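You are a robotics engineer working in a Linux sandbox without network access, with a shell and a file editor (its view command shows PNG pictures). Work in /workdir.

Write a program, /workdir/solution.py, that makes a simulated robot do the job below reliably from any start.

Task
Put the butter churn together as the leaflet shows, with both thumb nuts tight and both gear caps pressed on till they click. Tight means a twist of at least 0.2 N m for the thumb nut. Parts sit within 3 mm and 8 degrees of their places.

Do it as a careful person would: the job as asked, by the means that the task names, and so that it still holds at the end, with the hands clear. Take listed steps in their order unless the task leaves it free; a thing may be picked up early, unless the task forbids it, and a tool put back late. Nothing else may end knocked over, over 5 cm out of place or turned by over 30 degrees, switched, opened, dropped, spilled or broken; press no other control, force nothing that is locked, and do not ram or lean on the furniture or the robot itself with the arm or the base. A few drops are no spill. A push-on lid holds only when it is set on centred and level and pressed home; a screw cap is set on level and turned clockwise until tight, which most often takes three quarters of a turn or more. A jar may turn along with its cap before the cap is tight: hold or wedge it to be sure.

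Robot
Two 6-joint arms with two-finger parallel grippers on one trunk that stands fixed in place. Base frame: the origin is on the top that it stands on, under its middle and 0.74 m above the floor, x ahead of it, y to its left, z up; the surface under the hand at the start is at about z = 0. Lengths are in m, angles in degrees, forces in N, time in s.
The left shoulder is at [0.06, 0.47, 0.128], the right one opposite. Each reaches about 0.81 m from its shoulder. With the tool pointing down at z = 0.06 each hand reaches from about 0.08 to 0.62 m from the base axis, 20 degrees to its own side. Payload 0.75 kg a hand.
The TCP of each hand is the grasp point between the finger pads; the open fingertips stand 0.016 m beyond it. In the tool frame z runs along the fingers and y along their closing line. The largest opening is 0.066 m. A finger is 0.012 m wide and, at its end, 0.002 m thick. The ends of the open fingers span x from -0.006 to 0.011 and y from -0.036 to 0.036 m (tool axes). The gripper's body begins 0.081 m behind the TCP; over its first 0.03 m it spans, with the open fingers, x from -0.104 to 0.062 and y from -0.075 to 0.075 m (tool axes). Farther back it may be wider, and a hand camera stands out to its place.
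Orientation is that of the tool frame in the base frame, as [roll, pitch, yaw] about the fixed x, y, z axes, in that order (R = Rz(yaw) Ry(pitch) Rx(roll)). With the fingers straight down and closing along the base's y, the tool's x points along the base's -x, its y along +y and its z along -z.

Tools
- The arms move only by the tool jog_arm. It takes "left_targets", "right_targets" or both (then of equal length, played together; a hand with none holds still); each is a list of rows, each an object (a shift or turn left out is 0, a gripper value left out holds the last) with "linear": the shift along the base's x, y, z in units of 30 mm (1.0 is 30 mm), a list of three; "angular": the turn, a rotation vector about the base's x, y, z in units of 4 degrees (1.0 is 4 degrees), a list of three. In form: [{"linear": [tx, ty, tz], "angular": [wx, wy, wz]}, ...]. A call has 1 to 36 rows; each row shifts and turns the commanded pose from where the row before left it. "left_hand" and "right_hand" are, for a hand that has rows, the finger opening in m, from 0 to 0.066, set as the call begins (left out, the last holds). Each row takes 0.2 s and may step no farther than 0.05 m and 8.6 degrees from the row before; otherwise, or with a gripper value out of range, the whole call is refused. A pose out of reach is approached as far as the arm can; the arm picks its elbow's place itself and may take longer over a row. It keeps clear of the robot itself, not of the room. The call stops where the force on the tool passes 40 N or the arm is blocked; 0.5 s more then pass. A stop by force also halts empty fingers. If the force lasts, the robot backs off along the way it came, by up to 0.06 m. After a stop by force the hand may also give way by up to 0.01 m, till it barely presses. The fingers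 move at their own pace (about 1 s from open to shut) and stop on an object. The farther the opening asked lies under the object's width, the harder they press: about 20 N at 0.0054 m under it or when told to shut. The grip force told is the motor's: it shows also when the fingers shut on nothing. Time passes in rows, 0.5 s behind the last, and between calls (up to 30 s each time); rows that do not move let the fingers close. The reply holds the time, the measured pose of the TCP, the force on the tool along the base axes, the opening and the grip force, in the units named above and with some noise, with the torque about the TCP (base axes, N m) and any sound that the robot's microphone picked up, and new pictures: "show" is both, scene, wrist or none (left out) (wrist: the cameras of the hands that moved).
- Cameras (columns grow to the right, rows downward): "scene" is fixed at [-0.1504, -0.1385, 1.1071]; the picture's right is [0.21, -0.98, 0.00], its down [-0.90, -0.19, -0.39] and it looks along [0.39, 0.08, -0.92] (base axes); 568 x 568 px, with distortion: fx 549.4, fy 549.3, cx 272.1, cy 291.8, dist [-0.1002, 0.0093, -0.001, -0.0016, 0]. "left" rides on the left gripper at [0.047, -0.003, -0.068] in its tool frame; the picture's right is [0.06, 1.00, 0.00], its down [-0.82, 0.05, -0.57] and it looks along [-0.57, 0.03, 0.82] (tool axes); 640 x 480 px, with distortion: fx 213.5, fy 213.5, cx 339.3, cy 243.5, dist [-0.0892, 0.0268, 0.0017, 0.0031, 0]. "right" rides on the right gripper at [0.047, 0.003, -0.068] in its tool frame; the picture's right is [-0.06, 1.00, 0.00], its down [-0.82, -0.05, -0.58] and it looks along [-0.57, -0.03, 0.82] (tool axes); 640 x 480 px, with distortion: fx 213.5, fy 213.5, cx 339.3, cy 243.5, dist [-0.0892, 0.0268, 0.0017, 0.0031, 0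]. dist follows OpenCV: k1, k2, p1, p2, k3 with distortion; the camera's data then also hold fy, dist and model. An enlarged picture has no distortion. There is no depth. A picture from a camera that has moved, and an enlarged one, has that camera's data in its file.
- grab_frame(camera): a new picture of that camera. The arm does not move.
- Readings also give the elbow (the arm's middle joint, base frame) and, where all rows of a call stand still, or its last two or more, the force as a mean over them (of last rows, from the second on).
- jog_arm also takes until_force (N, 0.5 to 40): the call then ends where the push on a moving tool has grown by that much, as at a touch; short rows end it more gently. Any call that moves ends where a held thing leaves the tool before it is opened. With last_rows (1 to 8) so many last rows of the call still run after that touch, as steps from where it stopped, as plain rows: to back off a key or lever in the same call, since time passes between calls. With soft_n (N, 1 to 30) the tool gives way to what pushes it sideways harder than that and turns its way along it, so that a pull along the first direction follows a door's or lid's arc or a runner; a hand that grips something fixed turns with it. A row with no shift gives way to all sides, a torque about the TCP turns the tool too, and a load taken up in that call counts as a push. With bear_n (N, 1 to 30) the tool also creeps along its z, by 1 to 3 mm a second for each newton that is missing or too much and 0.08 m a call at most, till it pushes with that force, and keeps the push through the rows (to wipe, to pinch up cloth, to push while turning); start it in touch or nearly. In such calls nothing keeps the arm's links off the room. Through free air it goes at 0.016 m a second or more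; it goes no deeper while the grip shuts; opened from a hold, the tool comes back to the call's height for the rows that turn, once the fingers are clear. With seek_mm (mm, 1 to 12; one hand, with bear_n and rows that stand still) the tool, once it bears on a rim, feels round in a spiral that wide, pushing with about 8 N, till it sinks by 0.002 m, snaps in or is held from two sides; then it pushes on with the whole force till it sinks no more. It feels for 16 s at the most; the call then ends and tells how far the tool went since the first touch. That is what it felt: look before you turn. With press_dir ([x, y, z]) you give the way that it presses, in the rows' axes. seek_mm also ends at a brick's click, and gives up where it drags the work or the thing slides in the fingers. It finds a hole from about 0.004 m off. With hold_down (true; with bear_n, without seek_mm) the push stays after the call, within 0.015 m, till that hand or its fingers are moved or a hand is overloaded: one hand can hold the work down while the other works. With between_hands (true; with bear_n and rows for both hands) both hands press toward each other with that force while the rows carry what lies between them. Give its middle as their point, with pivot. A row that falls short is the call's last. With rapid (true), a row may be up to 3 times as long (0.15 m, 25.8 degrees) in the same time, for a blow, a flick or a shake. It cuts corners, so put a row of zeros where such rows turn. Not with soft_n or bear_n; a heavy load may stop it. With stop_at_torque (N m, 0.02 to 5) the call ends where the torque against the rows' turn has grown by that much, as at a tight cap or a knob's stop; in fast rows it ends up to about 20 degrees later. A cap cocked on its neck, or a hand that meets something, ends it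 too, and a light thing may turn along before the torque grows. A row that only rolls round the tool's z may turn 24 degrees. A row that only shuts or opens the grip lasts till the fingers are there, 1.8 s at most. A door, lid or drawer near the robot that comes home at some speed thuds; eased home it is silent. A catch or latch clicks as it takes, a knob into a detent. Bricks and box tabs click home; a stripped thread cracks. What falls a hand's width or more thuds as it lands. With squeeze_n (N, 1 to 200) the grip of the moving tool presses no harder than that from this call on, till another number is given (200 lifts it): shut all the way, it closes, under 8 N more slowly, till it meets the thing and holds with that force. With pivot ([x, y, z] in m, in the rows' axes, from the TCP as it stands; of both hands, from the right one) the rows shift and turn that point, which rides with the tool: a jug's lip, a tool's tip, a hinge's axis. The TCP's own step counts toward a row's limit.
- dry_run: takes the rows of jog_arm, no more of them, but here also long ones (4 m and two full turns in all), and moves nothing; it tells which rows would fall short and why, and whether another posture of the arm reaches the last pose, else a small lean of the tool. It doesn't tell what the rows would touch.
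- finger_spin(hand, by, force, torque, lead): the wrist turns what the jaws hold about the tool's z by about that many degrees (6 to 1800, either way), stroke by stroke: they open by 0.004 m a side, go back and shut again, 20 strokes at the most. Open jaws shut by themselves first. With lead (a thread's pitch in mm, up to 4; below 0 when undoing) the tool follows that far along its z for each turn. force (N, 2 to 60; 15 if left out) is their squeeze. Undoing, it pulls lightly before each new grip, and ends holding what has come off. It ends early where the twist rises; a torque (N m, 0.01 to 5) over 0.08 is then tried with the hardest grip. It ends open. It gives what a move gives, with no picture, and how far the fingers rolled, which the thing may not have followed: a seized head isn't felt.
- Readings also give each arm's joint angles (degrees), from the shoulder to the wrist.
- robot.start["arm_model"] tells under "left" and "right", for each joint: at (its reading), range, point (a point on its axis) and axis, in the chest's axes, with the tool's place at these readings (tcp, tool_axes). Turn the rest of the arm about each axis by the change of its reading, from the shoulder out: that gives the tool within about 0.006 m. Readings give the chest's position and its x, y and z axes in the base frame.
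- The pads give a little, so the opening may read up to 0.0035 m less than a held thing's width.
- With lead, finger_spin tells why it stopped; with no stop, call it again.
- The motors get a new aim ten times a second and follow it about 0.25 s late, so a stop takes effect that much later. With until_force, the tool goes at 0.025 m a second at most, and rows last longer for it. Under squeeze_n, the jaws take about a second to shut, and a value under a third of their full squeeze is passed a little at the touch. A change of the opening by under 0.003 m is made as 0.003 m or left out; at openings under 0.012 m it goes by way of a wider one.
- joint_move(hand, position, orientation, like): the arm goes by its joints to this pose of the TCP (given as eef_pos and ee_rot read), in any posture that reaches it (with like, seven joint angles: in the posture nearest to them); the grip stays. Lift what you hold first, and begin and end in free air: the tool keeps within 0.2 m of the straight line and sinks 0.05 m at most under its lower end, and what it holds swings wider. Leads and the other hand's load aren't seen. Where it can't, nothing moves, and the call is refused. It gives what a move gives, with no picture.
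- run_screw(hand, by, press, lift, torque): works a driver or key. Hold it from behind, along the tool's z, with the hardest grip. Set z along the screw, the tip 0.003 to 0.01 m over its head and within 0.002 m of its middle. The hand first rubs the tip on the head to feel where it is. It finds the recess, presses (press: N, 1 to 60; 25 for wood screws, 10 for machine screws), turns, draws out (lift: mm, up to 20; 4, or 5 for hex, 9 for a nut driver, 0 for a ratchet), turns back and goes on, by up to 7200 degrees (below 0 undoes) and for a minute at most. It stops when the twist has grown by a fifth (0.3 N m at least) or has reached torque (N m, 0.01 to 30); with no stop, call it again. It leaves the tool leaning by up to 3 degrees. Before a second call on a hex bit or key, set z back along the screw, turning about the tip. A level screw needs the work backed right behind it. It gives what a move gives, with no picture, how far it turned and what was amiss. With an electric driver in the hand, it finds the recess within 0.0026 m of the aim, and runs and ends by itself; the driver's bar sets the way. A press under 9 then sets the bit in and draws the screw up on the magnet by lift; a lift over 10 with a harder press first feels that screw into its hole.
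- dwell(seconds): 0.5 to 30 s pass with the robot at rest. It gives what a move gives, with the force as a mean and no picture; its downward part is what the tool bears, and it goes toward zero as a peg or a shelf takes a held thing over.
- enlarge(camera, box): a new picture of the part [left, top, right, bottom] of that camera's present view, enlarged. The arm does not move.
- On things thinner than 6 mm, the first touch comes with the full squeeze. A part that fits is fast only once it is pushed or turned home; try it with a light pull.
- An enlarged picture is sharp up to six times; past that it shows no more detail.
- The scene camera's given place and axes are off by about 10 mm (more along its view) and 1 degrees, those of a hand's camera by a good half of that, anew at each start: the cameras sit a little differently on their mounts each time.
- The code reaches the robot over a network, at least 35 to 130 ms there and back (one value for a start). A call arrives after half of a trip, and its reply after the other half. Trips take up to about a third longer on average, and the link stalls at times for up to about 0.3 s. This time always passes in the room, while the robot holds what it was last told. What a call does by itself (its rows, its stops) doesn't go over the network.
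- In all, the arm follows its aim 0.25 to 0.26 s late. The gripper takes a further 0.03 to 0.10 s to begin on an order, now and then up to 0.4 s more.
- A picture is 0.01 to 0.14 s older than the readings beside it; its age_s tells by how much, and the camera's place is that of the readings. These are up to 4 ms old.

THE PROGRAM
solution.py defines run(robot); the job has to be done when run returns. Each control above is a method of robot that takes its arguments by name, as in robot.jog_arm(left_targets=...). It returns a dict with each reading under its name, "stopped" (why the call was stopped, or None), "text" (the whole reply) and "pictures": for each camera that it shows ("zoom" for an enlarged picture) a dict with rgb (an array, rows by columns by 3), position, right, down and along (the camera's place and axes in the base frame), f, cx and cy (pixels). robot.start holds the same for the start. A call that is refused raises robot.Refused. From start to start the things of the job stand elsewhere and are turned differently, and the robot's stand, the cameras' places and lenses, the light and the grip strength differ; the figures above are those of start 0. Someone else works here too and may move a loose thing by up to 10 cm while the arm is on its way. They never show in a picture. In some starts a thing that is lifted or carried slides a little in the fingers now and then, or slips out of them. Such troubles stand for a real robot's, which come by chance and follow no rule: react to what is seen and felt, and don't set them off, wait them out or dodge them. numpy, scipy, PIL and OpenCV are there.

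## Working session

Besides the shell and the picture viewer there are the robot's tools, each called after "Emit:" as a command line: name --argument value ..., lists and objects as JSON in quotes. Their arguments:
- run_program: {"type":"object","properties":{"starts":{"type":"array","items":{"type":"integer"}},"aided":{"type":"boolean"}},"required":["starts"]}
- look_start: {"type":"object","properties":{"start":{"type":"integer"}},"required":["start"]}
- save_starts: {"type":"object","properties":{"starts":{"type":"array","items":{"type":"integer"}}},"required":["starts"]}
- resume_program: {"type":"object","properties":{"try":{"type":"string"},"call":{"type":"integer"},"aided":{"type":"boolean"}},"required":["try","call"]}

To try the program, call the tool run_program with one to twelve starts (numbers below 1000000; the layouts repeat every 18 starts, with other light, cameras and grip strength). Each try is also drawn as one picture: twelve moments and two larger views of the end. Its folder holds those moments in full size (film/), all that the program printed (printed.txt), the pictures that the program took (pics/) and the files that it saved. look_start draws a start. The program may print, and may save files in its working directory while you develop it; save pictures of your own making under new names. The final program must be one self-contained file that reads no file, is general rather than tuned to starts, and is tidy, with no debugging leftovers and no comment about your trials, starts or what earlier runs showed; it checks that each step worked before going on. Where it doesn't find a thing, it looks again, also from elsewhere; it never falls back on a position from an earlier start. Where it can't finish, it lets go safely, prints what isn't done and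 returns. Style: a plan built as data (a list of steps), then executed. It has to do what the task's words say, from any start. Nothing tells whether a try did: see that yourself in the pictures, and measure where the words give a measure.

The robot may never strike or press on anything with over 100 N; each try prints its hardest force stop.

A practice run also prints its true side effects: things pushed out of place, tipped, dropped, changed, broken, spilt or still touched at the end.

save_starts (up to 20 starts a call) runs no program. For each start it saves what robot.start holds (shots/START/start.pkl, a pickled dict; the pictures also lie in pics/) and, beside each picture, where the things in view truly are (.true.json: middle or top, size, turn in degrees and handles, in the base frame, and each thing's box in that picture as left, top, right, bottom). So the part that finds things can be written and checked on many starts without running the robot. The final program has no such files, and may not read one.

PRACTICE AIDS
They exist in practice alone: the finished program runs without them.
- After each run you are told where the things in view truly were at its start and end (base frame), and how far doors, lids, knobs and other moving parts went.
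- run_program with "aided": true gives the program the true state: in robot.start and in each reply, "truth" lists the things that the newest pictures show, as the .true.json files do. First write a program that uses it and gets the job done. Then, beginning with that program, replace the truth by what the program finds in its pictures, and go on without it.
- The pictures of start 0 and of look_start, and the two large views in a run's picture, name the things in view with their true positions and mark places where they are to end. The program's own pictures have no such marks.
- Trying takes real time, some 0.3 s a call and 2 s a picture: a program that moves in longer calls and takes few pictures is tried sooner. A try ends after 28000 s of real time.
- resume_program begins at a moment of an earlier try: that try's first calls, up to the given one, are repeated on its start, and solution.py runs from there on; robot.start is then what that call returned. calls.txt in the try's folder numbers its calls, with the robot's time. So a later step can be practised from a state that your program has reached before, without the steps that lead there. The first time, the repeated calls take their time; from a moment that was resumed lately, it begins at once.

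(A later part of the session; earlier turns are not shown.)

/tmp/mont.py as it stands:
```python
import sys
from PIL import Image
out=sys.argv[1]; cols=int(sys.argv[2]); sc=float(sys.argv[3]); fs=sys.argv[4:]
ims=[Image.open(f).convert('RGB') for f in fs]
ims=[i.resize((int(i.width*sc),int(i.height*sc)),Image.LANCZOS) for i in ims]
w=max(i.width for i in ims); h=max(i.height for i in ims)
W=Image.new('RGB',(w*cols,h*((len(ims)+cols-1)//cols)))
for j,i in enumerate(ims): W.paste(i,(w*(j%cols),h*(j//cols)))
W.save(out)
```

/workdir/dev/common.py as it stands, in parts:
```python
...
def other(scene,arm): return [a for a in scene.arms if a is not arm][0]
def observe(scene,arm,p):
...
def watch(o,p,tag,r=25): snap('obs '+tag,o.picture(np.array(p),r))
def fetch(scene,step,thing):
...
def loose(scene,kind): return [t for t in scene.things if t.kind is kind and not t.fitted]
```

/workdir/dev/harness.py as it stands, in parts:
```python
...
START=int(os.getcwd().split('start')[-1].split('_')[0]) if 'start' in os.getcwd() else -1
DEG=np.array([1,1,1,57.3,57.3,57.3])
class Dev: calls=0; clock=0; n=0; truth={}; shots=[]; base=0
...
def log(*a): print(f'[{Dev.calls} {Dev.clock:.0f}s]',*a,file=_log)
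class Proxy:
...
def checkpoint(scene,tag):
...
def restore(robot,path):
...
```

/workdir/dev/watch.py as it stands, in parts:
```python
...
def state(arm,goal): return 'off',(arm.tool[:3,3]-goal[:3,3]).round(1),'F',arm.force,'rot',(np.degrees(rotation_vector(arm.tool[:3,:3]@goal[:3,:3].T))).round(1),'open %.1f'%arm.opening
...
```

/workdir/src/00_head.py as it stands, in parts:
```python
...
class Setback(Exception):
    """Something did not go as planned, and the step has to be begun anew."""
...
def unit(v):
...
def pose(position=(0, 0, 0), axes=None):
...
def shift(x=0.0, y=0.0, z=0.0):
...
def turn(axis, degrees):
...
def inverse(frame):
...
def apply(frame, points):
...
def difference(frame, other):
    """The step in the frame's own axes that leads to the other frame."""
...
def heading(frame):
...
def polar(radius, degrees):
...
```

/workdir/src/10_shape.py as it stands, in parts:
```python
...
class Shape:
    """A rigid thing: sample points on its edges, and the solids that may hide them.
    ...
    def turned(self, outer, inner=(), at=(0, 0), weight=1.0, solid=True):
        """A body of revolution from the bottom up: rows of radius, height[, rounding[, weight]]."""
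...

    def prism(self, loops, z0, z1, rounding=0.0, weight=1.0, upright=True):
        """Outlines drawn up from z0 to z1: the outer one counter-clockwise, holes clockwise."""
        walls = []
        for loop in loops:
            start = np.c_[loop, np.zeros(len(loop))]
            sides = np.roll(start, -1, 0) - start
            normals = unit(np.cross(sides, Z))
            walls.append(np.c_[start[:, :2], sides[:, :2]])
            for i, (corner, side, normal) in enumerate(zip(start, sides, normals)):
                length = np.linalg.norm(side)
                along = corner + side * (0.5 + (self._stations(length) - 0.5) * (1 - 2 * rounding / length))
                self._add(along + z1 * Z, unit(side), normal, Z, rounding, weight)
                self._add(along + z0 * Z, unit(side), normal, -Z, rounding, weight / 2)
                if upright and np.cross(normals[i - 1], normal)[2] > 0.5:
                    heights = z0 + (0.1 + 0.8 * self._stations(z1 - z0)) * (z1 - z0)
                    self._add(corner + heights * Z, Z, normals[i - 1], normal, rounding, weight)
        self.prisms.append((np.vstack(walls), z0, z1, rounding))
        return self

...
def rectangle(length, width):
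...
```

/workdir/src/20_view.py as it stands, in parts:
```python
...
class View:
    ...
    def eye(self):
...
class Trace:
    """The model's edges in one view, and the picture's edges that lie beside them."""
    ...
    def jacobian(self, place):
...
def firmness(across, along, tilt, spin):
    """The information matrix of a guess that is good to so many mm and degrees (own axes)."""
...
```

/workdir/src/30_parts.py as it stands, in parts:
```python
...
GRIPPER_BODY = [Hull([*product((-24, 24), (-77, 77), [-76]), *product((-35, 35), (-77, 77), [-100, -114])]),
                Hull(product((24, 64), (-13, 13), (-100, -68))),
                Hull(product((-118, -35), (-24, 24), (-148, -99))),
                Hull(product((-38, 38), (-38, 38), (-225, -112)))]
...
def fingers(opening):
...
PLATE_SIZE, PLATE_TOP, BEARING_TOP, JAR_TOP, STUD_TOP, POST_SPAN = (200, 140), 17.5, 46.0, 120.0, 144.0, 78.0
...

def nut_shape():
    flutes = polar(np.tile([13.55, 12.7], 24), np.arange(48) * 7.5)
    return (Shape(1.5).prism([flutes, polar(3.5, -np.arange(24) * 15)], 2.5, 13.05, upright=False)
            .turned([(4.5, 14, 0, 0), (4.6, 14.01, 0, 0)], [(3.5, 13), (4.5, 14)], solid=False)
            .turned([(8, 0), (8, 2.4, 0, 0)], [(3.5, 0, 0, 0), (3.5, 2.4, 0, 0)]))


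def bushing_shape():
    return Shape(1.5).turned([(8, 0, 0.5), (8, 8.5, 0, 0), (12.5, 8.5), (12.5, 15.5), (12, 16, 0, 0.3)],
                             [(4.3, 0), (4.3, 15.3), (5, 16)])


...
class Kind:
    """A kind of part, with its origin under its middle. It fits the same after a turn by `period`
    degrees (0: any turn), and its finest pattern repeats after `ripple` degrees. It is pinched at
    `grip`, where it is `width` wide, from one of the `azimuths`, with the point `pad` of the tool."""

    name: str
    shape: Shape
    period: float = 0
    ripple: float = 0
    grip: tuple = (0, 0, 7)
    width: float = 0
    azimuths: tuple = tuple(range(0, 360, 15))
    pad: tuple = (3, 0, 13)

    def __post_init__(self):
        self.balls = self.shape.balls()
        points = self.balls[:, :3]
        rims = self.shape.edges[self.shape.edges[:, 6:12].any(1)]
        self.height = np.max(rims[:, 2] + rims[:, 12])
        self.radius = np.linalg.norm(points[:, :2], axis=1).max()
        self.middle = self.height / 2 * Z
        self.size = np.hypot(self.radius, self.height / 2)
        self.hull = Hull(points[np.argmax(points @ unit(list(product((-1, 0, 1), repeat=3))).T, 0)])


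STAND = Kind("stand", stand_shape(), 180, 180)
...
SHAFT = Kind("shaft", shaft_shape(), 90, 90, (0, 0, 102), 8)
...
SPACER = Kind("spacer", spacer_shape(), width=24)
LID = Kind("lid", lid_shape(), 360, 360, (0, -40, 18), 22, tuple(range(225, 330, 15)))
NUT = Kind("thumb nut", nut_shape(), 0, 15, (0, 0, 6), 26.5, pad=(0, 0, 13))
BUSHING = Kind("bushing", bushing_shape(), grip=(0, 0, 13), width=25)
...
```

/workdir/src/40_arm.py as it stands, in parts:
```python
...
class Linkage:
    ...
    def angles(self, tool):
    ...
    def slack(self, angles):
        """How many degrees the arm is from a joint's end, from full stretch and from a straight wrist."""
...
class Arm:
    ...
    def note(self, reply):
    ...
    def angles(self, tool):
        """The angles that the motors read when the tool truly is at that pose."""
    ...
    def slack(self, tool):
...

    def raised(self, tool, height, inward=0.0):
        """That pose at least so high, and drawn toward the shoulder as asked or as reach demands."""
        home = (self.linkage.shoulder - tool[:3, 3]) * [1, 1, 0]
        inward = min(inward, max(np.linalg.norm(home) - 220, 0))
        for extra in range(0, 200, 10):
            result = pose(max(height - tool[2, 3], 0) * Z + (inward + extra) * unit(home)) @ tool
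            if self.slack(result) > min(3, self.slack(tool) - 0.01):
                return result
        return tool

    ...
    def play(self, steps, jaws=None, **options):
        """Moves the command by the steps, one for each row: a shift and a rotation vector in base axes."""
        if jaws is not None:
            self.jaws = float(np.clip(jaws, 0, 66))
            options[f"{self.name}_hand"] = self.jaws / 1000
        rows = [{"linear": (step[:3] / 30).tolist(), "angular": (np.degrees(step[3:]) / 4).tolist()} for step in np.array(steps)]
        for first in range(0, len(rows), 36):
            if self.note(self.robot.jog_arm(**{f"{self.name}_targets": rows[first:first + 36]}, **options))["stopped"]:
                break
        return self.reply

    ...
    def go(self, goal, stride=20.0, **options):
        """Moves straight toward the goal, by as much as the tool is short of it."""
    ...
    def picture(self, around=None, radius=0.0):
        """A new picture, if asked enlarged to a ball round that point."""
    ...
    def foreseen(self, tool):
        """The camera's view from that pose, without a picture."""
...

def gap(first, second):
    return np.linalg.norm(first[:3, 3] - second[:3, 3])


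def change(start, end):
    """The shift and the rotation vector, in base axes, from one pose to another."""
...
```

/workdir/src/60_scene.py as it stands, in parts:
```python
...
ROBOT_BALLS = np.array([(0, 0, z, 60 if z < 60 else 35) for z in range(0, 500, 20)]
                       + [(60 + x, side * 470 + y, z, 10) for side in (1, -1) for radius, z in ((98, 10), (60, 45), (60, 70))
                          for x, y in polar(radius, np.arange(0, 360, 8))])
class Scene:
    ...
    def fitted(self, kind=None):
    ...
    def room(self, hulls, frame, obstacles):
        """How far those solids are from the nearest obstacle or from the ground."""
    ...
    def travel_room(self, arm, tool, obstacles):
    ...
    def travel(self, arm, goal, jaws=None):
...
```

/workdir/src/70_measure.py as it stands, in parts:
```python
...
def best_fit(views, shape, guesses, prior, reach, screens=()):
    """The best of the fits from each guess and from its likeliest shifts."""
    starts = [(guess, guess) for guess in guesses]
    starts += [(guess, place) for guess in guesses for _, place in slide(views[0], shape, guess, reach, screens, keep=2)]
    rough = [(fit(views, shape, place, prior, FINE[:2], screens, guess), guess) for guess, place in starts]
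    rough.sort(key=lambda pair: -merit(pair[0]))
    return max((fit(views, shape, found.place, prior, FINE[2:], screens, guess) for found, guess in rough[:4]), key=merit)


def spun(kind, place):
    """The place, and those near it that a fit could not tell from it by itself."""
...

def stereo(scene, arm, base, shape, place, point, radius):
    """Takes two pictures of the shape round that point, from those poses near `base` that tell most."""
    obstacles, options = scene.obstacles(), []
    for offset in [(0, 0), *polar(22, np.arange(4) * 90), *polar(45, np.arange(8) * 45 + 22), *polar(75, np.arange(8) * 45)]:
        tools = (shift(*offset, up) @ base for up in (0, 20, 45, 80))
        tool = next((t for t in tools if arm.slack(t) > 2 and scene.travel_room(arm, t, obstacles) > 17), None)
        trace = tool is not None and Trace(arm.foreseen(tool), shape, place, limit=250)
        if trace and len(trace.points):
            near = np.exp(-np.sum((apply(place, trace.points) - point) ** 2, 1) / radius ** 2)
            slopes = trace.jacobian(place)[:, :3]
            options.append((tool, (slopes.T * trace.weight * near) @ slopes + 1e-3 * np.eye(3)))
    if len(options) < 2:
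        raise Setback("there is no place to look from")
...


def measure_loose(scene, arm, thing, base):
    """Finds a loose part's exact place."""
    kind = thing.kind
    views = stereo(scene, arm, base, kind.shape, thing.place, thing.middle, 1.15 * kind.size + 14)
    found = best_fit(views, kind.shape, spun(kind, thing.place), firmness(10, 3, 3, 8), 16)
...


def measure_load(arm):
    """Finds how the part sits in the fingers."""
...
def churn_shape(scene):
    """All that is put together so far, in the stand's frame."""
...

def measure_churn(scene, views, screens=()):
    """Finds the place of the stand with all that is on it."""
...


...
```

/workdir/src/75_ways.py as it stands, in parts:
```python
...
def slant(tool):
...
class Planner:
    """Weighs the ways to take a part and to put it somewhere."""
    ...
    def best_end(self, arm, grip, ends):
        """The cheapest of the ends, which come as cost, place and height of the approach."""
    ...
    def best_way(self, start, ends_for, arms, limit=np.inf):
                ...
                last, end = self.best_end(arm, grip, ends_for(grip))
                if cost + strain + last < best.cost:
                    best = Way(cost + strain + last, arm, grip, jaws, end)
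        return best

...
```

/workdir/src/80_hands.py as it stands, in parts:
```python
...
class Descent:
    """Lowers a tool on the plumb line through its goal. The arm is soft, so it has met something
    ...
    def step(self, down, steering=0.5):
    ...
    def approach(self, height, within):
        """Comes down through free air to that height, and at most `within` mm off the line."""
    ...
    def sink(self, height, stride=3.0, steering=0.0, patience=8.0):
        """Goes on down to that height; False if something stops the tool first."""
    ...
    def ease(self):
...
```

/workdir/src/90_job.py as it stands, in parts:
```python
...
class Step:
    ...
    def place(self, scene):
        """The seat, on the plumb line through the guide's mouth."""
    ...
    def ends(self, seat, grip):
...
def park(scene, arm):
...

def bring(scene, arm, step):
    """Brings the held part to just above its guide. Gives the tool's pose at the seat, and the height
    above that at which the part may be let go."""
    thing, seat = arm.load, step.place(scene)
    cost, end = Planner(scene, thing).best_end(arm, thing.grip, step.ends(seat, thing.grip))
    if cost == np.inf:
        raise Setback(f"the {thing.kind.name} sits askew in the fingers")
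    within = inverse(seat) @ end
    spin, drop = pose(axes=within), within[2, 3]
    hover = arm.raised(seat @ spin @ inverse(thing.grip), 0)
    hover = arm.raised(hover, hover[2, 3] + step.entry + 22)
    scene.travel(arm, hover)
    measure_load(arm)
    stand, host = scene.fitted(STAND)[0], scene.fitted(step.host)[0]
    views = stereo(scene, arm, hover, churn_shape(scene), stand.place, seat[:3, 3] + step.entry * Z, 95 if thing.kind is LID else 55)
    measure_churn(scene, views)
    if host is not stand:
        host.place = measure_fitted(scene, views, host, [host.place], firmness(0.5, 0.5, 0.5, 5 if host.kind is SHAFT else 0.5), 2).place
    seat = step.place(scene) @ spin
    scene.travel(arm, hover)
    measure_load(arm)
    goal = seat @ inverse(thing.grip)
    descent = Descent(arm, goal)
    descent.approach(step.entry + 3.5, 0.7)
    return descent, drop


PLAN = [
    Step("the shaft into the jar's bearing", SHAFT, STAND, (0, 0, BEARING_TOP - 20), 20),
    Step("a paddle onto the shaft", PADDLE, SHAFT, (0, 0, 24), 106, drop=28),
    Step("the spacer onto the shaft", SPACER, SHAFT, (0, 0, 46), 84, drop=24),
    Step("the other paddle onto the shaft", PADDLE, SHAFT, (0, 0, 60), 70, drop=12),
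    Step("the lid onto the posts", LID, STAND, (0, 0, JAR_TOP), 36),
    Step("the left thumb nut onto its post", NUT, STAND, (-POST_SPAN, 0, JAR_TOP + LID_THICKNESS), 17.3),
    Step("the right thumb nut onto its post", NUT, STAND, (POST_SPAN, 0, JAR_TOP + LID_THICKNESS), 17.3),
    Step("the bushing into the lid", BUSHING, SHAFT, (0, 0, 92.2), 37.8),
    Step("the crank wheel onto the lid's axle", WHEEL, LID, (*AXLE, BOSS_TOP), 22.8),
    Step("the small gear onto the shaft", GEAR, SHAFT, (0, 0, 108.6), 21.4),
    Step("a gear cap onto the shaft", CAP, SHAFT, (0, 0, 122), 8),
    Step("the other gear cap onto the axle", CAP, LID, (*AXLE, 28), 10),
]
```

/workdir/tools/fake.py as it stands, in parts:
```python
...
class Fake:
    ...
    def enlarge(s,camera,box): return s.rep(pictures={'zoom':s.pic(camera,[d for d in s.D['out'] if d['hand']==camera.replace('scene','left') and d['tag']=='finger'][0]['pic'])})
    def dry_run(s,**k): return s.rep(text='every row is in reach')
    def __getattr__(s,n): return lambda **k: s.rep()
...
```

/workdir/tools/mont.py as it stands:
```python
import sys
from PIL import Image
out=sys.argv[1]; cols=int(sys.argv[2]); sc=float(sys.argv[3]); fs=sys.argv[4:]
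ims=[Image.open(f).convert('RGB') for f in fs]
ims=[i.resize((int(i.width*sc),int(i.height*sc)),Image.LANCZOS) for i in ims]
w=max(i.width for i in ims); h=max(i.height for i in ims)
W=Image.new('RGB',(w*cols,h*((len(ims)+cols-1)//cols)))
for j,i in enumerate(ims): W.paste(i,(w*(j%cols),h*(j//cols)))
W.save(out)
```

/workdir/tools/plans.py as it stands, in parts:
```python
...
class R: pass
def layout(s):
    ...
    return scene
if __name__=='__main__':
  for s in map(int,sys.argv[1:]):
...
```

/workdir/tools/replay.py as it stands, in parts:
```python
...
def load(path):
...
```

View /tmp/m.png

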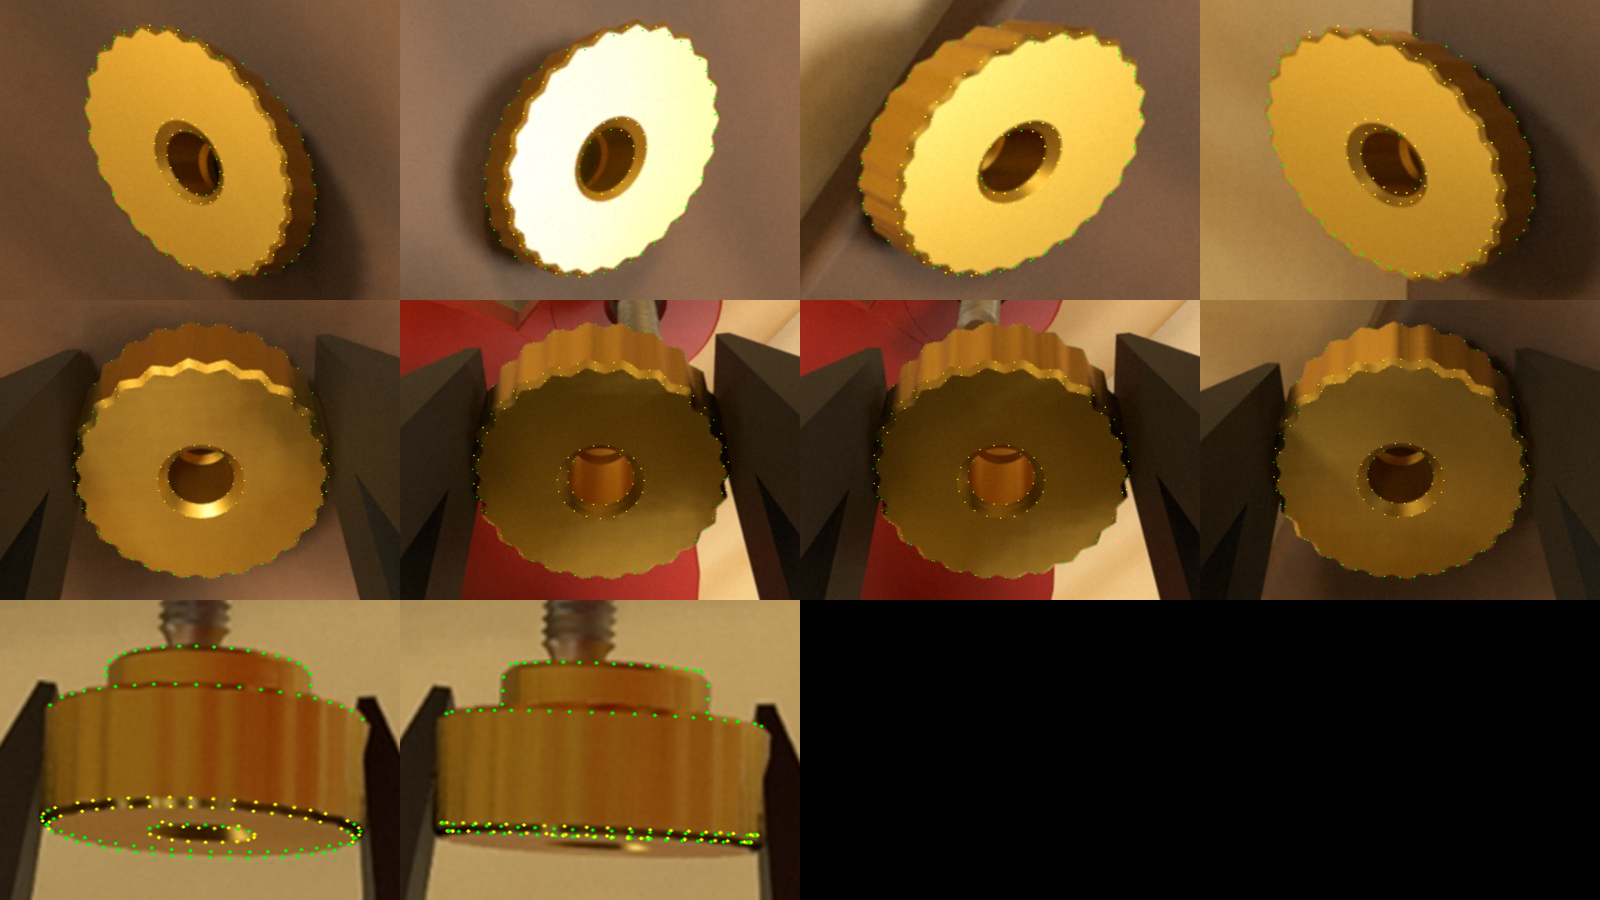

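```bash
cd /workdir && cat > /tmp/d1.py <<'EOF'
exec(open('/workdir/tools/plans.py').read().split("if __name__")[0])
D=pickle.load(open('runs/014_start12/dry.pkl','rb')); scene=layout(12); R=scene.arms[1]
from collections import Counter
import re
print(Counter(re.sub(r'[-\d.]+','#',t)[:200] for _,t in D).most_common(8))
ob=ROBOT_BALLS
rows=[]
for t,txt in D:
    a=R.linkage.angles(t); w=t[:3,3]-R.linkage.hand*t[:3,2]-R.linkage.shoulder
    rows.append((('every row' in txt), min(scene.room(GRIPPER_BODY,t,ob),scene.room(fingers(66),t,ob)), np.hypot(*(t[:2,3]-R.linkage.shoulder[:2])),t[2,3],np.hypot(*w[:2]),w[2],a[1],a[2],a[4],slant(t),re.findall(r'row[s]? [\d, -]+',txt)[:1]))
for r in sorted(rows,key=lambda r:r[1]):
    if not r[0] or r[1]<12: print(r[0],np.array(r[1:-1]).round(),r[-1])
EOF
python3 /tmp/d1.py
```

```text
[('every row is in reach', 129), ("right hand would fall short: row # (row #: the arm would meet the robot's body; short by # m and # degrees; no clear posture reaches the last pose from here)", 8), ("right hand would fall short: row # (row #: the arm would meet the robot's body; short by # m and # degrees; no clear posture reaches the last pose from here; it does with the tool turned by [#, #, #] ", 8), ("right hand would fall short: row #, # (row #: the arm would meet the robot's body; short by # m and # degrees; no clear posture reaches the last pose from here)", 5)]
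False [ -21.  126.   20.   96.   45. -102.  160.   59.   40.] ['row 5, 6 ']
False [ -15.  128.   60.   35.   85. -146.  163.   82.   40.] ['row 5, 6 ']
False [ -15.  134.   20.   66.   80. -127.  160.   37.   20.] ['row 6 ']
False [-14. 113.  20. 174.  45. -85. 145.  65.  40.] ['row 5, 6 ']
False [-11. 119.  20. 229.  45. -77. 135.  71.  40.] ['row 6 ']
True [-10. 329.  20. 345.  65. -65. 109.  60.  30.] []
True [-10. 257.  60. 385.  85. -61.  99.  92.  40.] []
True [ -9. 300.  20. 279.  89. -78. 122.  40.  10.] []
True [ -9. 293.  20. 310.  89. -73. 116.  53.  10.] []
True [ -9. 311.  20. 319.  89. -72. 114.  51.  10.] []
True [ -9. 237.  20. 241.  20. -70. 133.  63.  50.] []
True [ -8. 175.  20. 175.  92. -97. 142.  45.   0.] []
False [ -7. 232.  20. 170.  80. -95. 144.  26.  20.] ['row 6 ']
False [ -7. 124.  20. 179.  80. -93. 142.  59.  20.] ['row 6 ']
False [ -7. 119.  30. 183.  55. -87. 143.  68.  40.] ['row 5, 6 ']
False [  -6.  124.   30.  124.  102. -112.  149.   53.    0.] ['row 5, 6 ']
False [  -5.  127.   20.   99.   89. -117.  155.   45.   10.] ['row 6 ']
True [ -5. 281.  30. 380.  55. -58. 101.  83.  40.] []
False [  -4.  141.   30.  117.   90. -111.  152.   51.   20.] ['row 6 ']
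False [  -4.  136.   60.  105.   85. -114.  154.   70.   40.] ['row 6 ']
False [  -4.  113.   30.  113.  102. -115.  151.   54.    0.] ['row 6 ']
False [ -2. 116.  20. 210.  20. -74. 139.  71.  50.] ['row 6 ']
False [ -2. 177.  20. 146.  45. -90. 151.  52.  40.] ['row 6 ']
True [ -0. 205.  30. 296.  55. -70. 121.  75.  40.] []
True [   0.  180.   30.  124.   90. -109.  151.   36.   20.] []
True [  2. 207.  20. 270.  65. -75. 125.  65.  30.] []
True [  2. 234.  20. 176.  80. -94. 143.  27.  20.] []
True [  2. 307.  20. 329.  45. -64. 114.  64.  40.] []
True [  2. 220.  30. 220. 102. -90. 133.  47.   0.] []
True [  2. 222.  30. 222. 102. -90. 133.  47.   0.] []
True [  2. 256.  30. 256. 102. -84. 126.  48.   0.] []
True [  2. 261.  30. 261. 102. -83. 125.  48.   0.] []
False [   2.  161.   60.   68.   85. -128.  159.   57.   40.] ['row 6 ']
False [  3. 150.  20. 153.  80. -99. 147.  51.  20.] ['row 6 ']
True [  3. 269.  20. 292.  89. -76. 120.  53.  10.] []
True [  3. 268.  20. 264.  20. -67. 128.  62.  50.] []
True [  4. 201.  20. 201.  92. -92. 137.  44.   0.] []
True [  4. 205.  20. 205.  92. -91. 136.  44.   0.] []
True [  5. 318.  20. 301.  80. -73. 118.  46.  20.] []
True [  7. 217.  20. 161.  45. -88. 148.  46.  40.] []
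True [  7. 266.  20. 335.  45. -63. 112.  73.  40.] []
True [ 10. 136.  30. 203.  90. -91. 137.  64.  20.] []
True [ 12. 301.  30. 249.  75. -80. 129.  39.  30.] []
True [ 12. 314.  30. 264.  90. -80. 125.  35.  20.] []
True [ 12. 236.  30. 256.  90. -82. 127.  56.  20.] []
True [ 12. 259.  30. 161.  55. -91. 147.  32.  40.] []
False [ 13. 180.  30. 196.  30. -78. 142.  66.  50.] ['row 6 ']
False [  15.  139.   60.  149.  120. -109.  143.   65.   20.] ['row 6 ']
False [  19.  127.   60.  100.  129. -125.  149.   59.   10.] ['row 6 ']
False [  24.  128.   60.   65.  120. -136.  154.   55.   20.] ['row 6 ']
```

```bash
cd /workdir && python3 - <<'EOF'
import re
def sub(f,a,b):
    s=open(f).read(); assert a in s,(f,a); open(f,'w').write(s.replace(a,b,1))
def between(f,a,b,new):
    s=open(f).read(); i=s.index(a); j=s.index(b,i) if b else len(s); open(f,'w').write(s[:i]+new+s[j:])
# prism: weights for top and bottom edges
sub('src/10_shape.py','def prism(self, loops, z0, z1, rounding=0.0, weight=1.0, upright=True):\n        """Outlines drawn up from z0 to z1: the outer one counter-clockwise, holes clockwise."""',
 'def prism(self, loops, z0, z1, rounding=0.0, weight=1.0, upright=True, foot=0.5):\n        """Outlines drawn up from z0 to z1: the outer one counter-clockwise, holes clockwise."""')
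sub('src/10_shape.py','normal, -Z, rounding, weight / 2)','normal, -Z, rounding, weight * foot)')
between('src/30_parts.py','def nut_shape','def bushing_shape','''def nut_shape():
    body, face = (polar(np.tile([radius, radius - 0.85], 24), np.arange(48) * 7.5) for radius in (13.6, 13.05))
    return (Shape(1.5).prism([body, polar(4.6, -np.arange(8) * 45)], 4.2, 13.35, upright=False, weight=0.7, holes=0)
            .prism([face, polar(4.6, -np.arange(8) * 45)], 13.35, 14, upright=False, foot=0, holes=0)
            .turned([(8.5, 0, 0.5), (8.5, 4.2, 0, 0), (5, 4.2, 0, 0), (5, 14, 0, 0)], [(3.45, 0), (3.45, 13), (4.45, 14)]))


''')
EOF
sed -n '/def prism/,/return self/p' src/10_shape.py; ls pics; cat runs/012_start12/printed.txt | tail -30
```

```text
    def prism(self, loops, z0, z1, rounding=0.0, weight=1.0, upright=True, foot=0.5):
        """Outlines drawn up from z0 to z1: the outer one counter-clockwise, holes clockwise."""
        walls = []
        for loop in loops:
            start = np.c_[loop, np.zeros(len(loop))]
            sides = np.roll(start, -1, 0) - start
            normals = unit(np.cross(sides, Z))
            walls.append(np.c_[start[:, :2], sides[:, :2]])
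            for i, (corner, side, normal) in enumerate(zip(start, sides, normals)):
                length = np.linalg.norm(side)
                along = corner + side * (0.5 + (self._stations(length) - 0.5) * (1 - 2 * rounding / length))
                self._add(along + z1 * Z, unit(side), normal, Z, rounding, weight)
                self._add(along + z0 * Z, unit(side), normal, -Z, rounding, weight * foot)
                if upright and np.cross(normals[i - 1], normal)[2] > 0.5:
                    heights = z0 + (0.1 + 0.8 * self._stations(z1 - z0)) * (z1 - z0)
                    self._add(corner + heights * Z, Z, normals[i - 1], normal, rounding, weight)
        self.prisms.append((np.vstack(walls), z0, z1, rounding))
        return self
Traceback (most recent call last):
  File "solution.py", line 1498, in run
    step=PLAN[i]; th=loose(scene,NUT)[0]; arm=fetch(scene,step,th); goal,drop=bring(scene,arm,step); c=step.place(scene)[:3,3]
                                                                              ~~~~~^^^^^^^^^^^^^^^^
  File "solution.py", line 1349, in bring
    scene.travel(arm, hover)
    ~~~~~~~~~~~~^^^^^^^^^^^^
  File "solution.py", line 1042, in travel
    raise Setback(f"the {arm.name} arm was stopped on its way")
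<run_path>.Setback: the right arm was stopped on its way
```

```bash
cd /workdir && cat > tools/ed.py <<'EOF'
def sub(f,a,b):
    s=open(f).read(); assert s.count(a)>=1,(f,a); open(f,'w').write(s.replace(a,b,1))
def span(f,a,b,new):
    s=open(f).read(); i=s.index(a); j=s.index(b,i) if b else len(s); open(f,'w').write(s[:i]+new+s[j:])
EOF
python3 - <<'EOF'
exec(open('/workdir/tools/ed.py').read())
span('src/10_shape.py','    def prism(','                along = corner','''    def prism(self, loops, z0, z1, rounding=0.0, weight=1.0, upright=True, foot=0.5, gap=()):
        """Outlines drawn up from z0 to z1: the outer one counter-clockwise, holes clockwise. A gap
        is a hole without edges of its own."""
        walls = [np.c_[gap, np.roll(gap, -1, 0) - gap]] if len(gap) else []
        for loop in loops:
            start = np.c_[loop, np.zeros(len(loop))]
            sides = np.roll(start, -1, 0) - start
            normals = unit(np.cross(sides, Z))
            walls.append(np.c_[start[:, :2], sides[:, :2]])
            for i, (corner, side, normal) in enumerate(zip(start, sides, normals)):
                length = np.linalg.norm(side)
''')
span('src/30_parts.py','def nut_shape','def bushing_shape','''def nut_shape():
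    body, face = (polar(np.tile([radius, radius - 0.85], 24), np.arange(48) * 7.5) for radius in (13.6, 13.05))
    return (Shape(1.5).prism([body], 4.2, 13.35, upright=False, weight=0.7, gap=rectangle(10, 10))
            .prism([face], 13.35, 14, upright=False, foot=0, gap=rectangle(10, 10))
            .turned([(8.5, 0, 0.5), (8.5, 4.2, 0, 0), (7.5, 4.2, 0, 0), (7.5, 14, 0, 0)], [(3.45, 0), (3.45, 13), (4.45, 14)]))


''')
sub('src/30_parts.py','''    pad: tuple = (3, 0, 13)
''','''    pad: tuple = (3, 0, 13)
    holes: tuple = ((0, 0),)
''')
sub('src/30_parts.py','22, tuple(range(225, 330, 15)))','22, (255, 270, 285), holes=((POST_SPAN, 0), (-POST_SPAN, 0)))')
sub('src/30_parts.py','(0, 0, 6), 26.5, pad','(0, 0, 7), 26.5, pad')
sub('src/40_arm.py','''    def raised(self''','''    def reaches(self, tool):
        """Whether the arm can take that pose; close to its own base the robot is asked."""
        here, there = self.linkage.angles(self.reading), self.angles(tool)
        if self.linkage.slack(there) < 2 or there[2] < 132:
            return self.linkage.slack(there) >= 2
        stops = [self.linkage.tool(here + share * (there - here)) for share in np.linspace(0, 1, 7)]
        steps = [change(*pair) for pair in zip(stops, stops[1:])]
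        return "fall short" not in self.robot.dry_run(**{f"{self.name}_targets": as_rows(steps)})["text"]

    def raised(self''')
sub('src/40_arm.py','''        rows = [{"linear": (step[:3] / 30).tolist(), "angular": (np.degrees(step[3:]) / 4).tolist()} for step in np.array(steps)]
''','''        rows = as_rows(steps)
''')
sub('src/40_arm.py','''def gap(first''','''def as_rows(steps):
    return [{"linear": (step[:3] / 30).tolist(), "angular": (np.degrees(step[3:]) / 4).tolist()} for step in np.array(steps)]


def gap(first''')
sub('src/75_ways.py','''                if cost + strain + last < best.cost:
''','''                if cost + strain + last < best.cost and all(map(arm.reaches, (tool, shift(z=40) @ tool, end @ inverse(grip)))):
''')
span('src/70_measure.py','def stereo(','def measure_loose','''def insight(view, shape, place, point, radius):
    """How much the shape's edges near that point tell of its position, as an information matrix."""
    trace = Trace(view, shape, place, limit=400)
    if not len(trace.points):
        return 1e-3 * np.eye(3)
    near = np.exp(-np.sum((apply(place, trace.points) - point) ** 2, 1) / radius ** 2)
    slopes = trace.jacobian(place)[:, :3]
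    return (slopes.T * trace.weight * near) @ slopes + 1e-3 * np.eye(3)


def stereo(scene, arm, base, shape, place, points, radius):
    """Takes pictures of the shape round each of the points, from those two poses near `base` that
    tell most. The last ones taken come first."""
    obstacles, options = scene.obstacles(), []
    for offset in [(0, 0), *polar(22, np.arange(4) * 90), *polar(45, np.arange(8) * 45 + 22), *polar(75, np.arange(8) * 45)]:
        tools = (shift(*offset, up) @ base for up in (0, 20, 45, 80))
        tool = next((t for t in tools if arm.slack(t) > 2 and scene.travel_room(arm, t, obstacles) > 17), None)
        if tool is not None:
            options.append((tool, np.array([insight(arm.foreseen(tool), shape, place, point, 0.7 * radius) for point in points])))
    pairs = sorted(combinations(options, 2), key=lambda two: np.einsum("kii", np.linalg.inv(two[0][1] + two[1][1])))
    pair = next((two for two in pairs[:40] if all(arm.reaches(tool) for tool, _ in two)), None)
    if pair is None:
        raise Setback("there is no place to look from")
    views = []
    for tool, _ in sorted(pair, key=lambda option: -gap(option[0], base)):
        scene.travel(arm, tool)
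        views += [arm.picture(point, radius) for point in points]
    return views[::-1]


''')
sub('src/70_measure.py','thing.place, thing.middle, 1.15','thing.place, [thing.middle], 1.15')
span('src/70_measure.py','def measure_churn',None,'''def measure_churn(scene, views, spin, reach, screens=()):
    """Finds the place of the stand with all that is on it; `spin` is how well its turn is known."""
    stand = scene.fitted(STAND)[0]
    level = pose(stand.place[:3, 3]) @ turn(Z, heading(stand.place))
    found = best_fit(views, churn_shape(scene), [level], firmness(reach / 2, 1.5, 0.05, spin), reach, screens)
    if found.score < 0.25:
        raise Setback("the stand is not where it was")
    correction = found.place @ inverse(stand.place)
    for thing in scene.fitted():
        thing.place = correction @ thing.place


def measure_fitted(scene, views, thing, guesses, prior, reach):
    screens = [(other.kind.shape, other.place) for other in scene.fitted() if other is not thing]
    return best_fit(views, thing.kind.shape, guesses, prior, reach, screens)
''')
span('src/90_job.py','def bring','PLAN =','''def bring(scene, arm, step):
    """Brings the held part to just above its guide. Gives the descent to its seat, and the height
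    above the seat at which the part may be let go."""
    thing, seat = arm.load, step.place(scene)
    cost, end = Planner(scene, thing).best_end(arm, thing.grip, step.ends(seat, thing.grip))
    if cost == np.inf:
        raise Setback(f"the {thing.kind.name} sits askew in the fingers")
    within = inverse(seat) @ end
    spin, drop = pose(axes=within), within[2, 3]
    hover = seat @ spin @ inverse(thing.grip)
    hover = arm.raised(hover, hover[2, 3] + step.entry + 28)
    scene.travel(arm, hover)
    measure_load(arm)
    stand, host = scene.fitted(STAND)[0], scene.fitted(step.host)[0]
    mouths = apply(seat, [(*hole, step.entry - 5) for hole in thing.kind.holes])
    views = stereo(scene, arm, hover, churn_shape(scene), stand.place, mouths, 32)
    measure_churn(scene, views, 0.3 * len(mouths) ** 2, 8)
    if host is not stand:
        prior = firmness(0.4, 0.3, 1, 5) if host.kind is SHAFT else firmness(0.6, 0.3, 0.2, 0.3)
        host.place = measure_fitted(scene, views, host, [host.place], prior, 2).place
    scene.travel(arm, hover)
    measure_load(arm)
    descent = Descent(arm, step.place(scene) @ spin @ inverse(thing.grip))
    descent.approach(step.entry + 4, 0.7)
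    return descent, drop


def inspect(scene, arm, step, thing):
    """Looks at the part that was let go. Tells how far it is off its seat, as a shift and a turn."""
    kind, stand = thing.kind, scene.fitted(STAND)[0]
    seat = step.place(scene)
    seat = seat @ turn(Z, heading(inverse(seat) @ thing.place))
    base = arm.raised(arm.tool, max(ball[2] for part in scene.fitted() for ball in [apply(part.place, part.kind.height * Z)]) + 35)
    views = stereo(scene, arm, base, kind.shape, seat, [apply(seat, kind.middle)], max(1.15 * kind.size + 10, 35))
    measure_churn(scene, [arm.picture(apply(stand.place, 100 * Z), 110)] + views, 2, 10, [(kind.shape, seat)])
    seat = step.place(scene)
    seat = seat @ turn(Z, heading(inverse(seat) @ thing.place))
    heights = np.linspace(0, step.entry, 2 + int(step.entry / 8))
    guesses = [guess for height in heights for guess in spun(kind, shift(z=height) @ seat)]
    found = measure_fitted(scene, views, thing, guesses, firmness(1.5, 5, 2, 5), 0)
    thing.place = found.place
    return found, difference(seat, found.place)


''')
sub('src/90_job.py','(0, 0, JAR_TOP), 36)','(0, 0, JAR_TOP), 26)')
s=open('src/90_job.py').read().replace('LID_THICKNESS), 17.3)','LID_THICKNESS), 19)'); open('src/90_job.py','w').write(s)
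sub('src/70_measure.py','''    starts += [(guess, place) for guess in guesses for _, place''','''    starts += [(guess, place) for guess in guesses if reach for _, place''')
EOF
cat > dev/e6.py <<'EOF'
def snapfit(scene,step,th):
    seat=step.place(scene); th.place=seat@turn(Z,heading(inverse(seat)@th.place)); th.fitted=True
def run(robot):
    robot=Proxy(robot); scene=restore(robot,f'/workdir/runs/012_start{START}/state_lid.pkl'); L,R=scene.arms
    lid=scene.fitted(LID)[0]; lid.fitted=False; park(scene,L)
    f,d=inspect(scene,R,PLAN[4],lid); log('inspect',f.score,d*DEG); snapfit(scene,PLAN[4],lid)
    th=loose(scene,NUT)[1]; step=PLAN[6]
    arm=fetch(scene,step,th); checkpoint(scene,'held'); D,drop=bring(scene,arm,step); c=step.place(scene)[:3,3]; Dev.verbose=1
    o=observe(scene,arm,c); watch(o,c+22*Z,'nut hover',20); checkpoint(scene,'hover')
    D.sink(0,1.5,patience=6); watch(o,c+20*Z,'nut touch',20); checkpoint(scene,f'touch')
    for k in range(4):
        arm.play([[0,0,0,0,0,-np.radians(8)]]*4); log('turn',*state(arm,D.goal))
    watch(o,c+20*Z,'nut turned',20); checkpoint(scene,f'turned')
    D.ease()
    for k in range(5):
        r=arm.note(robot.finger_spin(hand=arm.name,by=720,lead=1.25,torque=0.3)); log('spun',*state(arm,D.goal)); watch(o,c+15*Z,'nut spun',20); checkpoint(scene,f'spun{k}')
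        if r['stopped']: break
EOF
python3 tools/build.py dev/harness.py dev/watch.py dev/common.py dev/e6.py
```

```text
built 1581 lines
```

Emit:
resume_program --try "012_start12" --call 287

```text
start 12: the program ran to its end; ended at 530 s after 66 calls; force stops 0; side effects: none; picture: runs/015_start12/film.png
truly, at the start (base frame, m): churn stand middle [0.268, 0.01, 0.072], turned -90.0 degrees; dasher shaft middle [0.347, 0.372, 0.081], turned -84.0 degrees; churn paddle middle [0.215, 0.338, 0.023], turned -84.0 degrees; churn paddle middle [0.308, 0.204, 0.023], turned -148.0 degrees; paddle spacer middle [0.113, 0.211, 0.007], turned -170.0 degrees; churn lid middle [0.354, -0.211, 0.031], turned 92.0 degrees; shaft bushing middle [0.16, 0.095, 0.008], turned -112.0 degrees; small gear middle [0.327, -0.472, 0.006], turned 38.0 degrees; crank wheel middle [0.11, -0.162, 0.023], turned 125.0 degrees; gear cap middle [0.378, 0.303, 0.019], turned 143.0 degrees; thumb nut middle [0.228, -0.384, 0.019], turned 91.0 degrees; gear cap middle [0.376, 0.055, 0.007], turned -112.0 degrees; thumb nut middle [0.255, -0.315, 0.019], turned 108.0 degrees; dasher board middle [0.281, 0.281, 0.018], turned -84.0 degrees; lid board middle [0.298, -0.256, 0.006], turned -87.0 degrees; churn leaflet middle [0.568, 0.002, 0.133], turned -91.0 degrees
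truly, at the end (base frame, m): churn stand middle [0.272, 0.006, 0.072], turned -93.0 degrees; dasher shaft middle [0.272, 0.006, 0.091], turned -97.0 degrees; churn paddle middle [0.272, 0.007, 0.061], turned -97.0 degrees; churn paddle middle [0.272, 0.007, 0.097], turned 173.0 degrees; paddle spacer middle [0.272, 0.007, 0.079], turned -160.0 degrees; churn lid middle [0.274, 0.007, 0.137], turned -93.0 degrees; shaft bushing middle [0.16, 0.095, 0.008], turned -112.0 degrees; small gear middle [0.327, -0.472, 0.006], turned 38.0 degrees; crank wheel middle [0.11, -0.162, 0.023], turned 125.0 degrees; gear cap middle [0.378, 0.303, 0.019], turned 143.0 degrees; thumb nut middle [0.228, -0.384, 0.019], turned 91.0 degrees; gear cap middle [0.376, 0.055, 0.007], turned -112.0 degrees; thumb nut middle [0.268, -0.072, 0.133], turned -122.0 degrees; lid board middle [0.298, -0.256, 0.006], turned -87.0 degrees; dasher board middle [0.281, 0.281, 0.018], turned -84.0 degrees; churn leaflet middle [0.568, 0.002, 0.133], turned -91.0 degrees
```

```bash
cd /workdir; cat runs/015_start12/log.txt | cut -c1-260; python3 tools/mont.py /tmp/m.png 4 0.6 runs/015_start12/dbg/*{inspect,churn,fitted,obs}*.jpg 2>/dev/null || (ls runs/015_start12/dbg/*.jpg)
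```

```text
[293 293s] fit churn churn s=0.53 n=684 d= [-1.7  -1.11  2.02 -0.02  0.03 -0.17] at [272.5   9.1   1.7] tilt 0.0 0.7s
[293 293s] fit fitted lid s=0.51 n=637 d= [ 0.96  1.02  0.22 -0.15  0.09  0.81] at [273.5   8.  121.9] tilt 0.2 0.3s
[293 293s] inspect 0.5087435315994014 [ 0.96  1.02  0.22 -0.15  0.09  0.81]
[293 293s] WAY thumb nut True right cost 7.0 jaws 42 pick az 48 slant 0 slack 37 | end az 59 slant 0 slack 28 at [272. -69. 128.] 0.6s
[298 303s] fit loose thumb nut s=0.42 n=198 d= [-2.8  -5.1   1.29 -0.5  -0.37  0.64] at [ 260.7 -316.1   13.3] tilt 0.6 0.2s
[303 309s] approach 13.0 in 4: off [ 0.6 -0.  13.6] F [0.9 0.1 0.5] rot [ 0.1 -0.   0.2] open 42.9
[306 311s] sink 0.3 True in 3: off [ 0.4  0.  -0. ] F [1.2 0.9 1.4] rot [-0.1  0.1 -0.1] open 42.9 behind 0.2
[309 314s] fit load thumb nut s=0.70 n=98 d= [-0.13  0.04  0.47  0.66  0.26  0.88] at [ 260.9 -315.9   13. ] tilt 0.3 0.1s
[310 315s] CHECKPOINT held call 310
[312 319s] fit load thumb nut s=0.67 n=98 d= [ 0.05 -0.26 -0.11  0.18  0.33  1.39] at [276.6 -69.1 175.1] tilt 0.8 0.1s
[316 323s] fit churn churn s=0.36 n=461 d= [ 1.33 -0.58 -0.91 -0.09 -0.03  0.6 ] at [271.9   7.8   0.8] tilt 0.1 0.6s
[318 325s] fit load thumb nut s=0.67 n=98 d= [-0.01  0.01 -0.03 -0.01  0.02  0.12] at [270.2 -73.1 179.9] tilt 0.7 0.1s
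[326 331s] approach 23.0 in 8: off [ 0.7 -0.  22. ] F [-0.9 -1.5 -0.6] rot [-0.2  0.2 -0.1] open 25.5
[328 337s] CHECKPOINT hover call 328
[329 338s]      1.5 off [ 1.  -0.2 21.2] F [ 0.  -0.9 -0.3] rot [-0.2  0.3 -0.1] open 25.5 behind 0.7
[330 339s]      1.5 off [ 1.2  0.2 20.7] F [0.3 0.5 0.9] rot [-0.2  0.2 -0.1] open 25.5 behind 1.6
[331 339s]      1.5 off [ 1.2 -0.1 19.7] F [0.4 0.5 1. ] rot [-0.2  0.2 -0.1] open 25.5 behind 2.0
[332 340s]      1.5 off [ 0.8  0.4 18.1] F [-0.5  0.8  2.5] rot [-0.1  0.3 -0.1] open 25.5 behind 1.7
[333 341s]      1.5 off [-0.3  0.9 16.1] F [-0.5  0.9  0.3] rot [ 0.   0.3 -0. ] open 25.5 behind 1.0
[334 342s]      1.5 off [-0.1  0.9 14.9] F [-1.   0.2  0.8] rot [ 0.   0.3 -0. ] open 25.5 behind 1.2
[335 342s]      1.5 off [-0.2  0.9 13.5] F [ 0.3  0.1 -0.1] rot [-0.   0.4 -0. ] open 25.5 behind 1.2
[336 343s]      1.5 off [-0.3  0.7 12.6] F [-1.2  0.7  0.7] rot [-0.   0.4 -0. ] open 25.5 behind 1.6
[337 344s]      1.5 off [-0.3  0.7 10.3] F [0.3 0.5 0. ] rot [0.  0.3 0. ] open 25.5 behind 0.7
[338 345s]      1.5 off [-0.2  0.7  9.3] F [-1.1 -0.5  0.8] rot [0.  0.3 0.1] open 25.5 behind 1.1
[339 346s]      1.5 off [-0.6  1.1  7.4] F [-1.4  0.5 -1.7] rot [-0.   0.4  0.1] open 25.5 behind 0.6
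[340 346s]      1.5 off [-0.6  0.9  6.8] F [-0.3  0.1  6.4] rot [-0.1  0.4  0.1] open 25.3 behind 1.5
[340 346s] sink 0.0 False in 12: off [-0.6  0.9  6.8] F [-0.3  0.1  6.4] rot [-0.1  0.4  0.1] open 25.3 behind 1.4
[341 346s] CHECKPOINT touch call 341
[342 348s] turn off [-1.1  1.7  6.2] F [-1.2 -0.3  8.5] rot [  1.5   0.1 -31.3] open 25.1
[343 349s] turn off [-1.4  2.5  6. ] F [-0.1  2.5  5.3] rot [  2.8  -0.3 -62.9] open 25.1
[344 351s] turn off [-1.1  3.3  5.7] F [0.8 5.3 1.4] rot [  4.2  -0.4 -95.1] open 25.1
[345 352s] turn off [0.2 2.4 5.6] F [1.  4.2 1.4] rot [   5.7   -0.6 -127.2] open 25.3
[346 352s] CHECKPOINT turned call 346
[348 403s]   >> finger_spin None fingers rolled: 720.0 | strokes: 5
[348 403s] spun off [-0.8 -2.   1.1] F [-0.7 -1.1 -1. ] rot [   4.    -2.8 -125.4] open 40.3
[349 403s] CHECKPOINT spun0 call 349
[350 465s]   >> finger_spin None fingers rolled: 550.0 | strokes: 4
[350 465s] spun off [-1.6 -2.5  1.6] F [-0.7 -0.5 -1. ] rot [   5.    -2.3 -134.4] open 65.4
[351 465s] CHECKPOINT spun1 call 351
[352 530s]   >> finger_spin it turns too hard, or the strokes slip, at about 0.26 N m fingers rolled: 582.0 | strokes: 6 | stopped: it turns too hard, or the strokes slip, at about 0.26 N m
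[352 530s] spun off [-1.  -4.7 -2.9] F [ 0.7 -0.2 -0.4] rot [-2.6 -4.2  5.9] open 60.0
[353 530s] CHECKPOINT spun2 call 353
runs/015_start12/dbg/001_293_churn-churn.jpg
runs/015_start12/dbg/002_293_churn-churn.jpg
runs/015_start12/dbg/003_293_churn-churn.jpg
runs/015_start12/dbg/004_293_fitted-lid.jpg
runs/015_start12/dbg/005_293_fitted-lid.jpg
runs/015_start12/dbg/006_298_loose-thumb-nut.jpg
runs/015_start12/dbg/007_298_loose-thumb-nut.jpg
runs/015_start12/dbg/008_309_load-thumb-nut.jpg
runs/015_start12/dbg/009_312_load-thumb-nut.jpg
runs/015_start12/dbg/010_316_churn-churn.jpg
runs/015_start12/dbg/011_316_churn-churn.jpg
runs/015_start12/dbg/012_318_load-thumb-nut.jpg
runs/015_start12/dbg/013_328_obs-nut-hover.jpg
runs/015_start12/dbg/014_341_obs-nut-touch.jpg
runs/015_start12/dbg/015_346_obs-nut-turned.jpg
runs/015_start12/dbg/016_349_obs-nut-spun.jpg
runs/015_start12/dbg/017_351_obs-nut-spun.jpg
runs/015_start12/dbg/018_353_obs-nut-spun.jpg
```

```bash
cd /workdir && python3 tools/mont.py /tmp/m.png 4 0.6 runs/015_start12/dbg/0{01,02,03,04,10,11,13,14,15,16,17,18}*.jpg; ls runs/015_start12; tail -5 runs/015_start12/calls.txt | cut -c1-300
```

```text
calls.txt
dbg
film
film.png
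log.txt
pics
printed.txt
solution.py
state_held.pkl
state_hover.pkl
state_spun0.pkl
state_spun1.pkl
state_spun2.pkl
state_touch.pkl
state_turned.pkl
349 403.2 s enlarge
350 465.0 s finger_spin
351 465.0 s enlarge
352 530.3 s finger_spin
353 530.3 s enlarge
```

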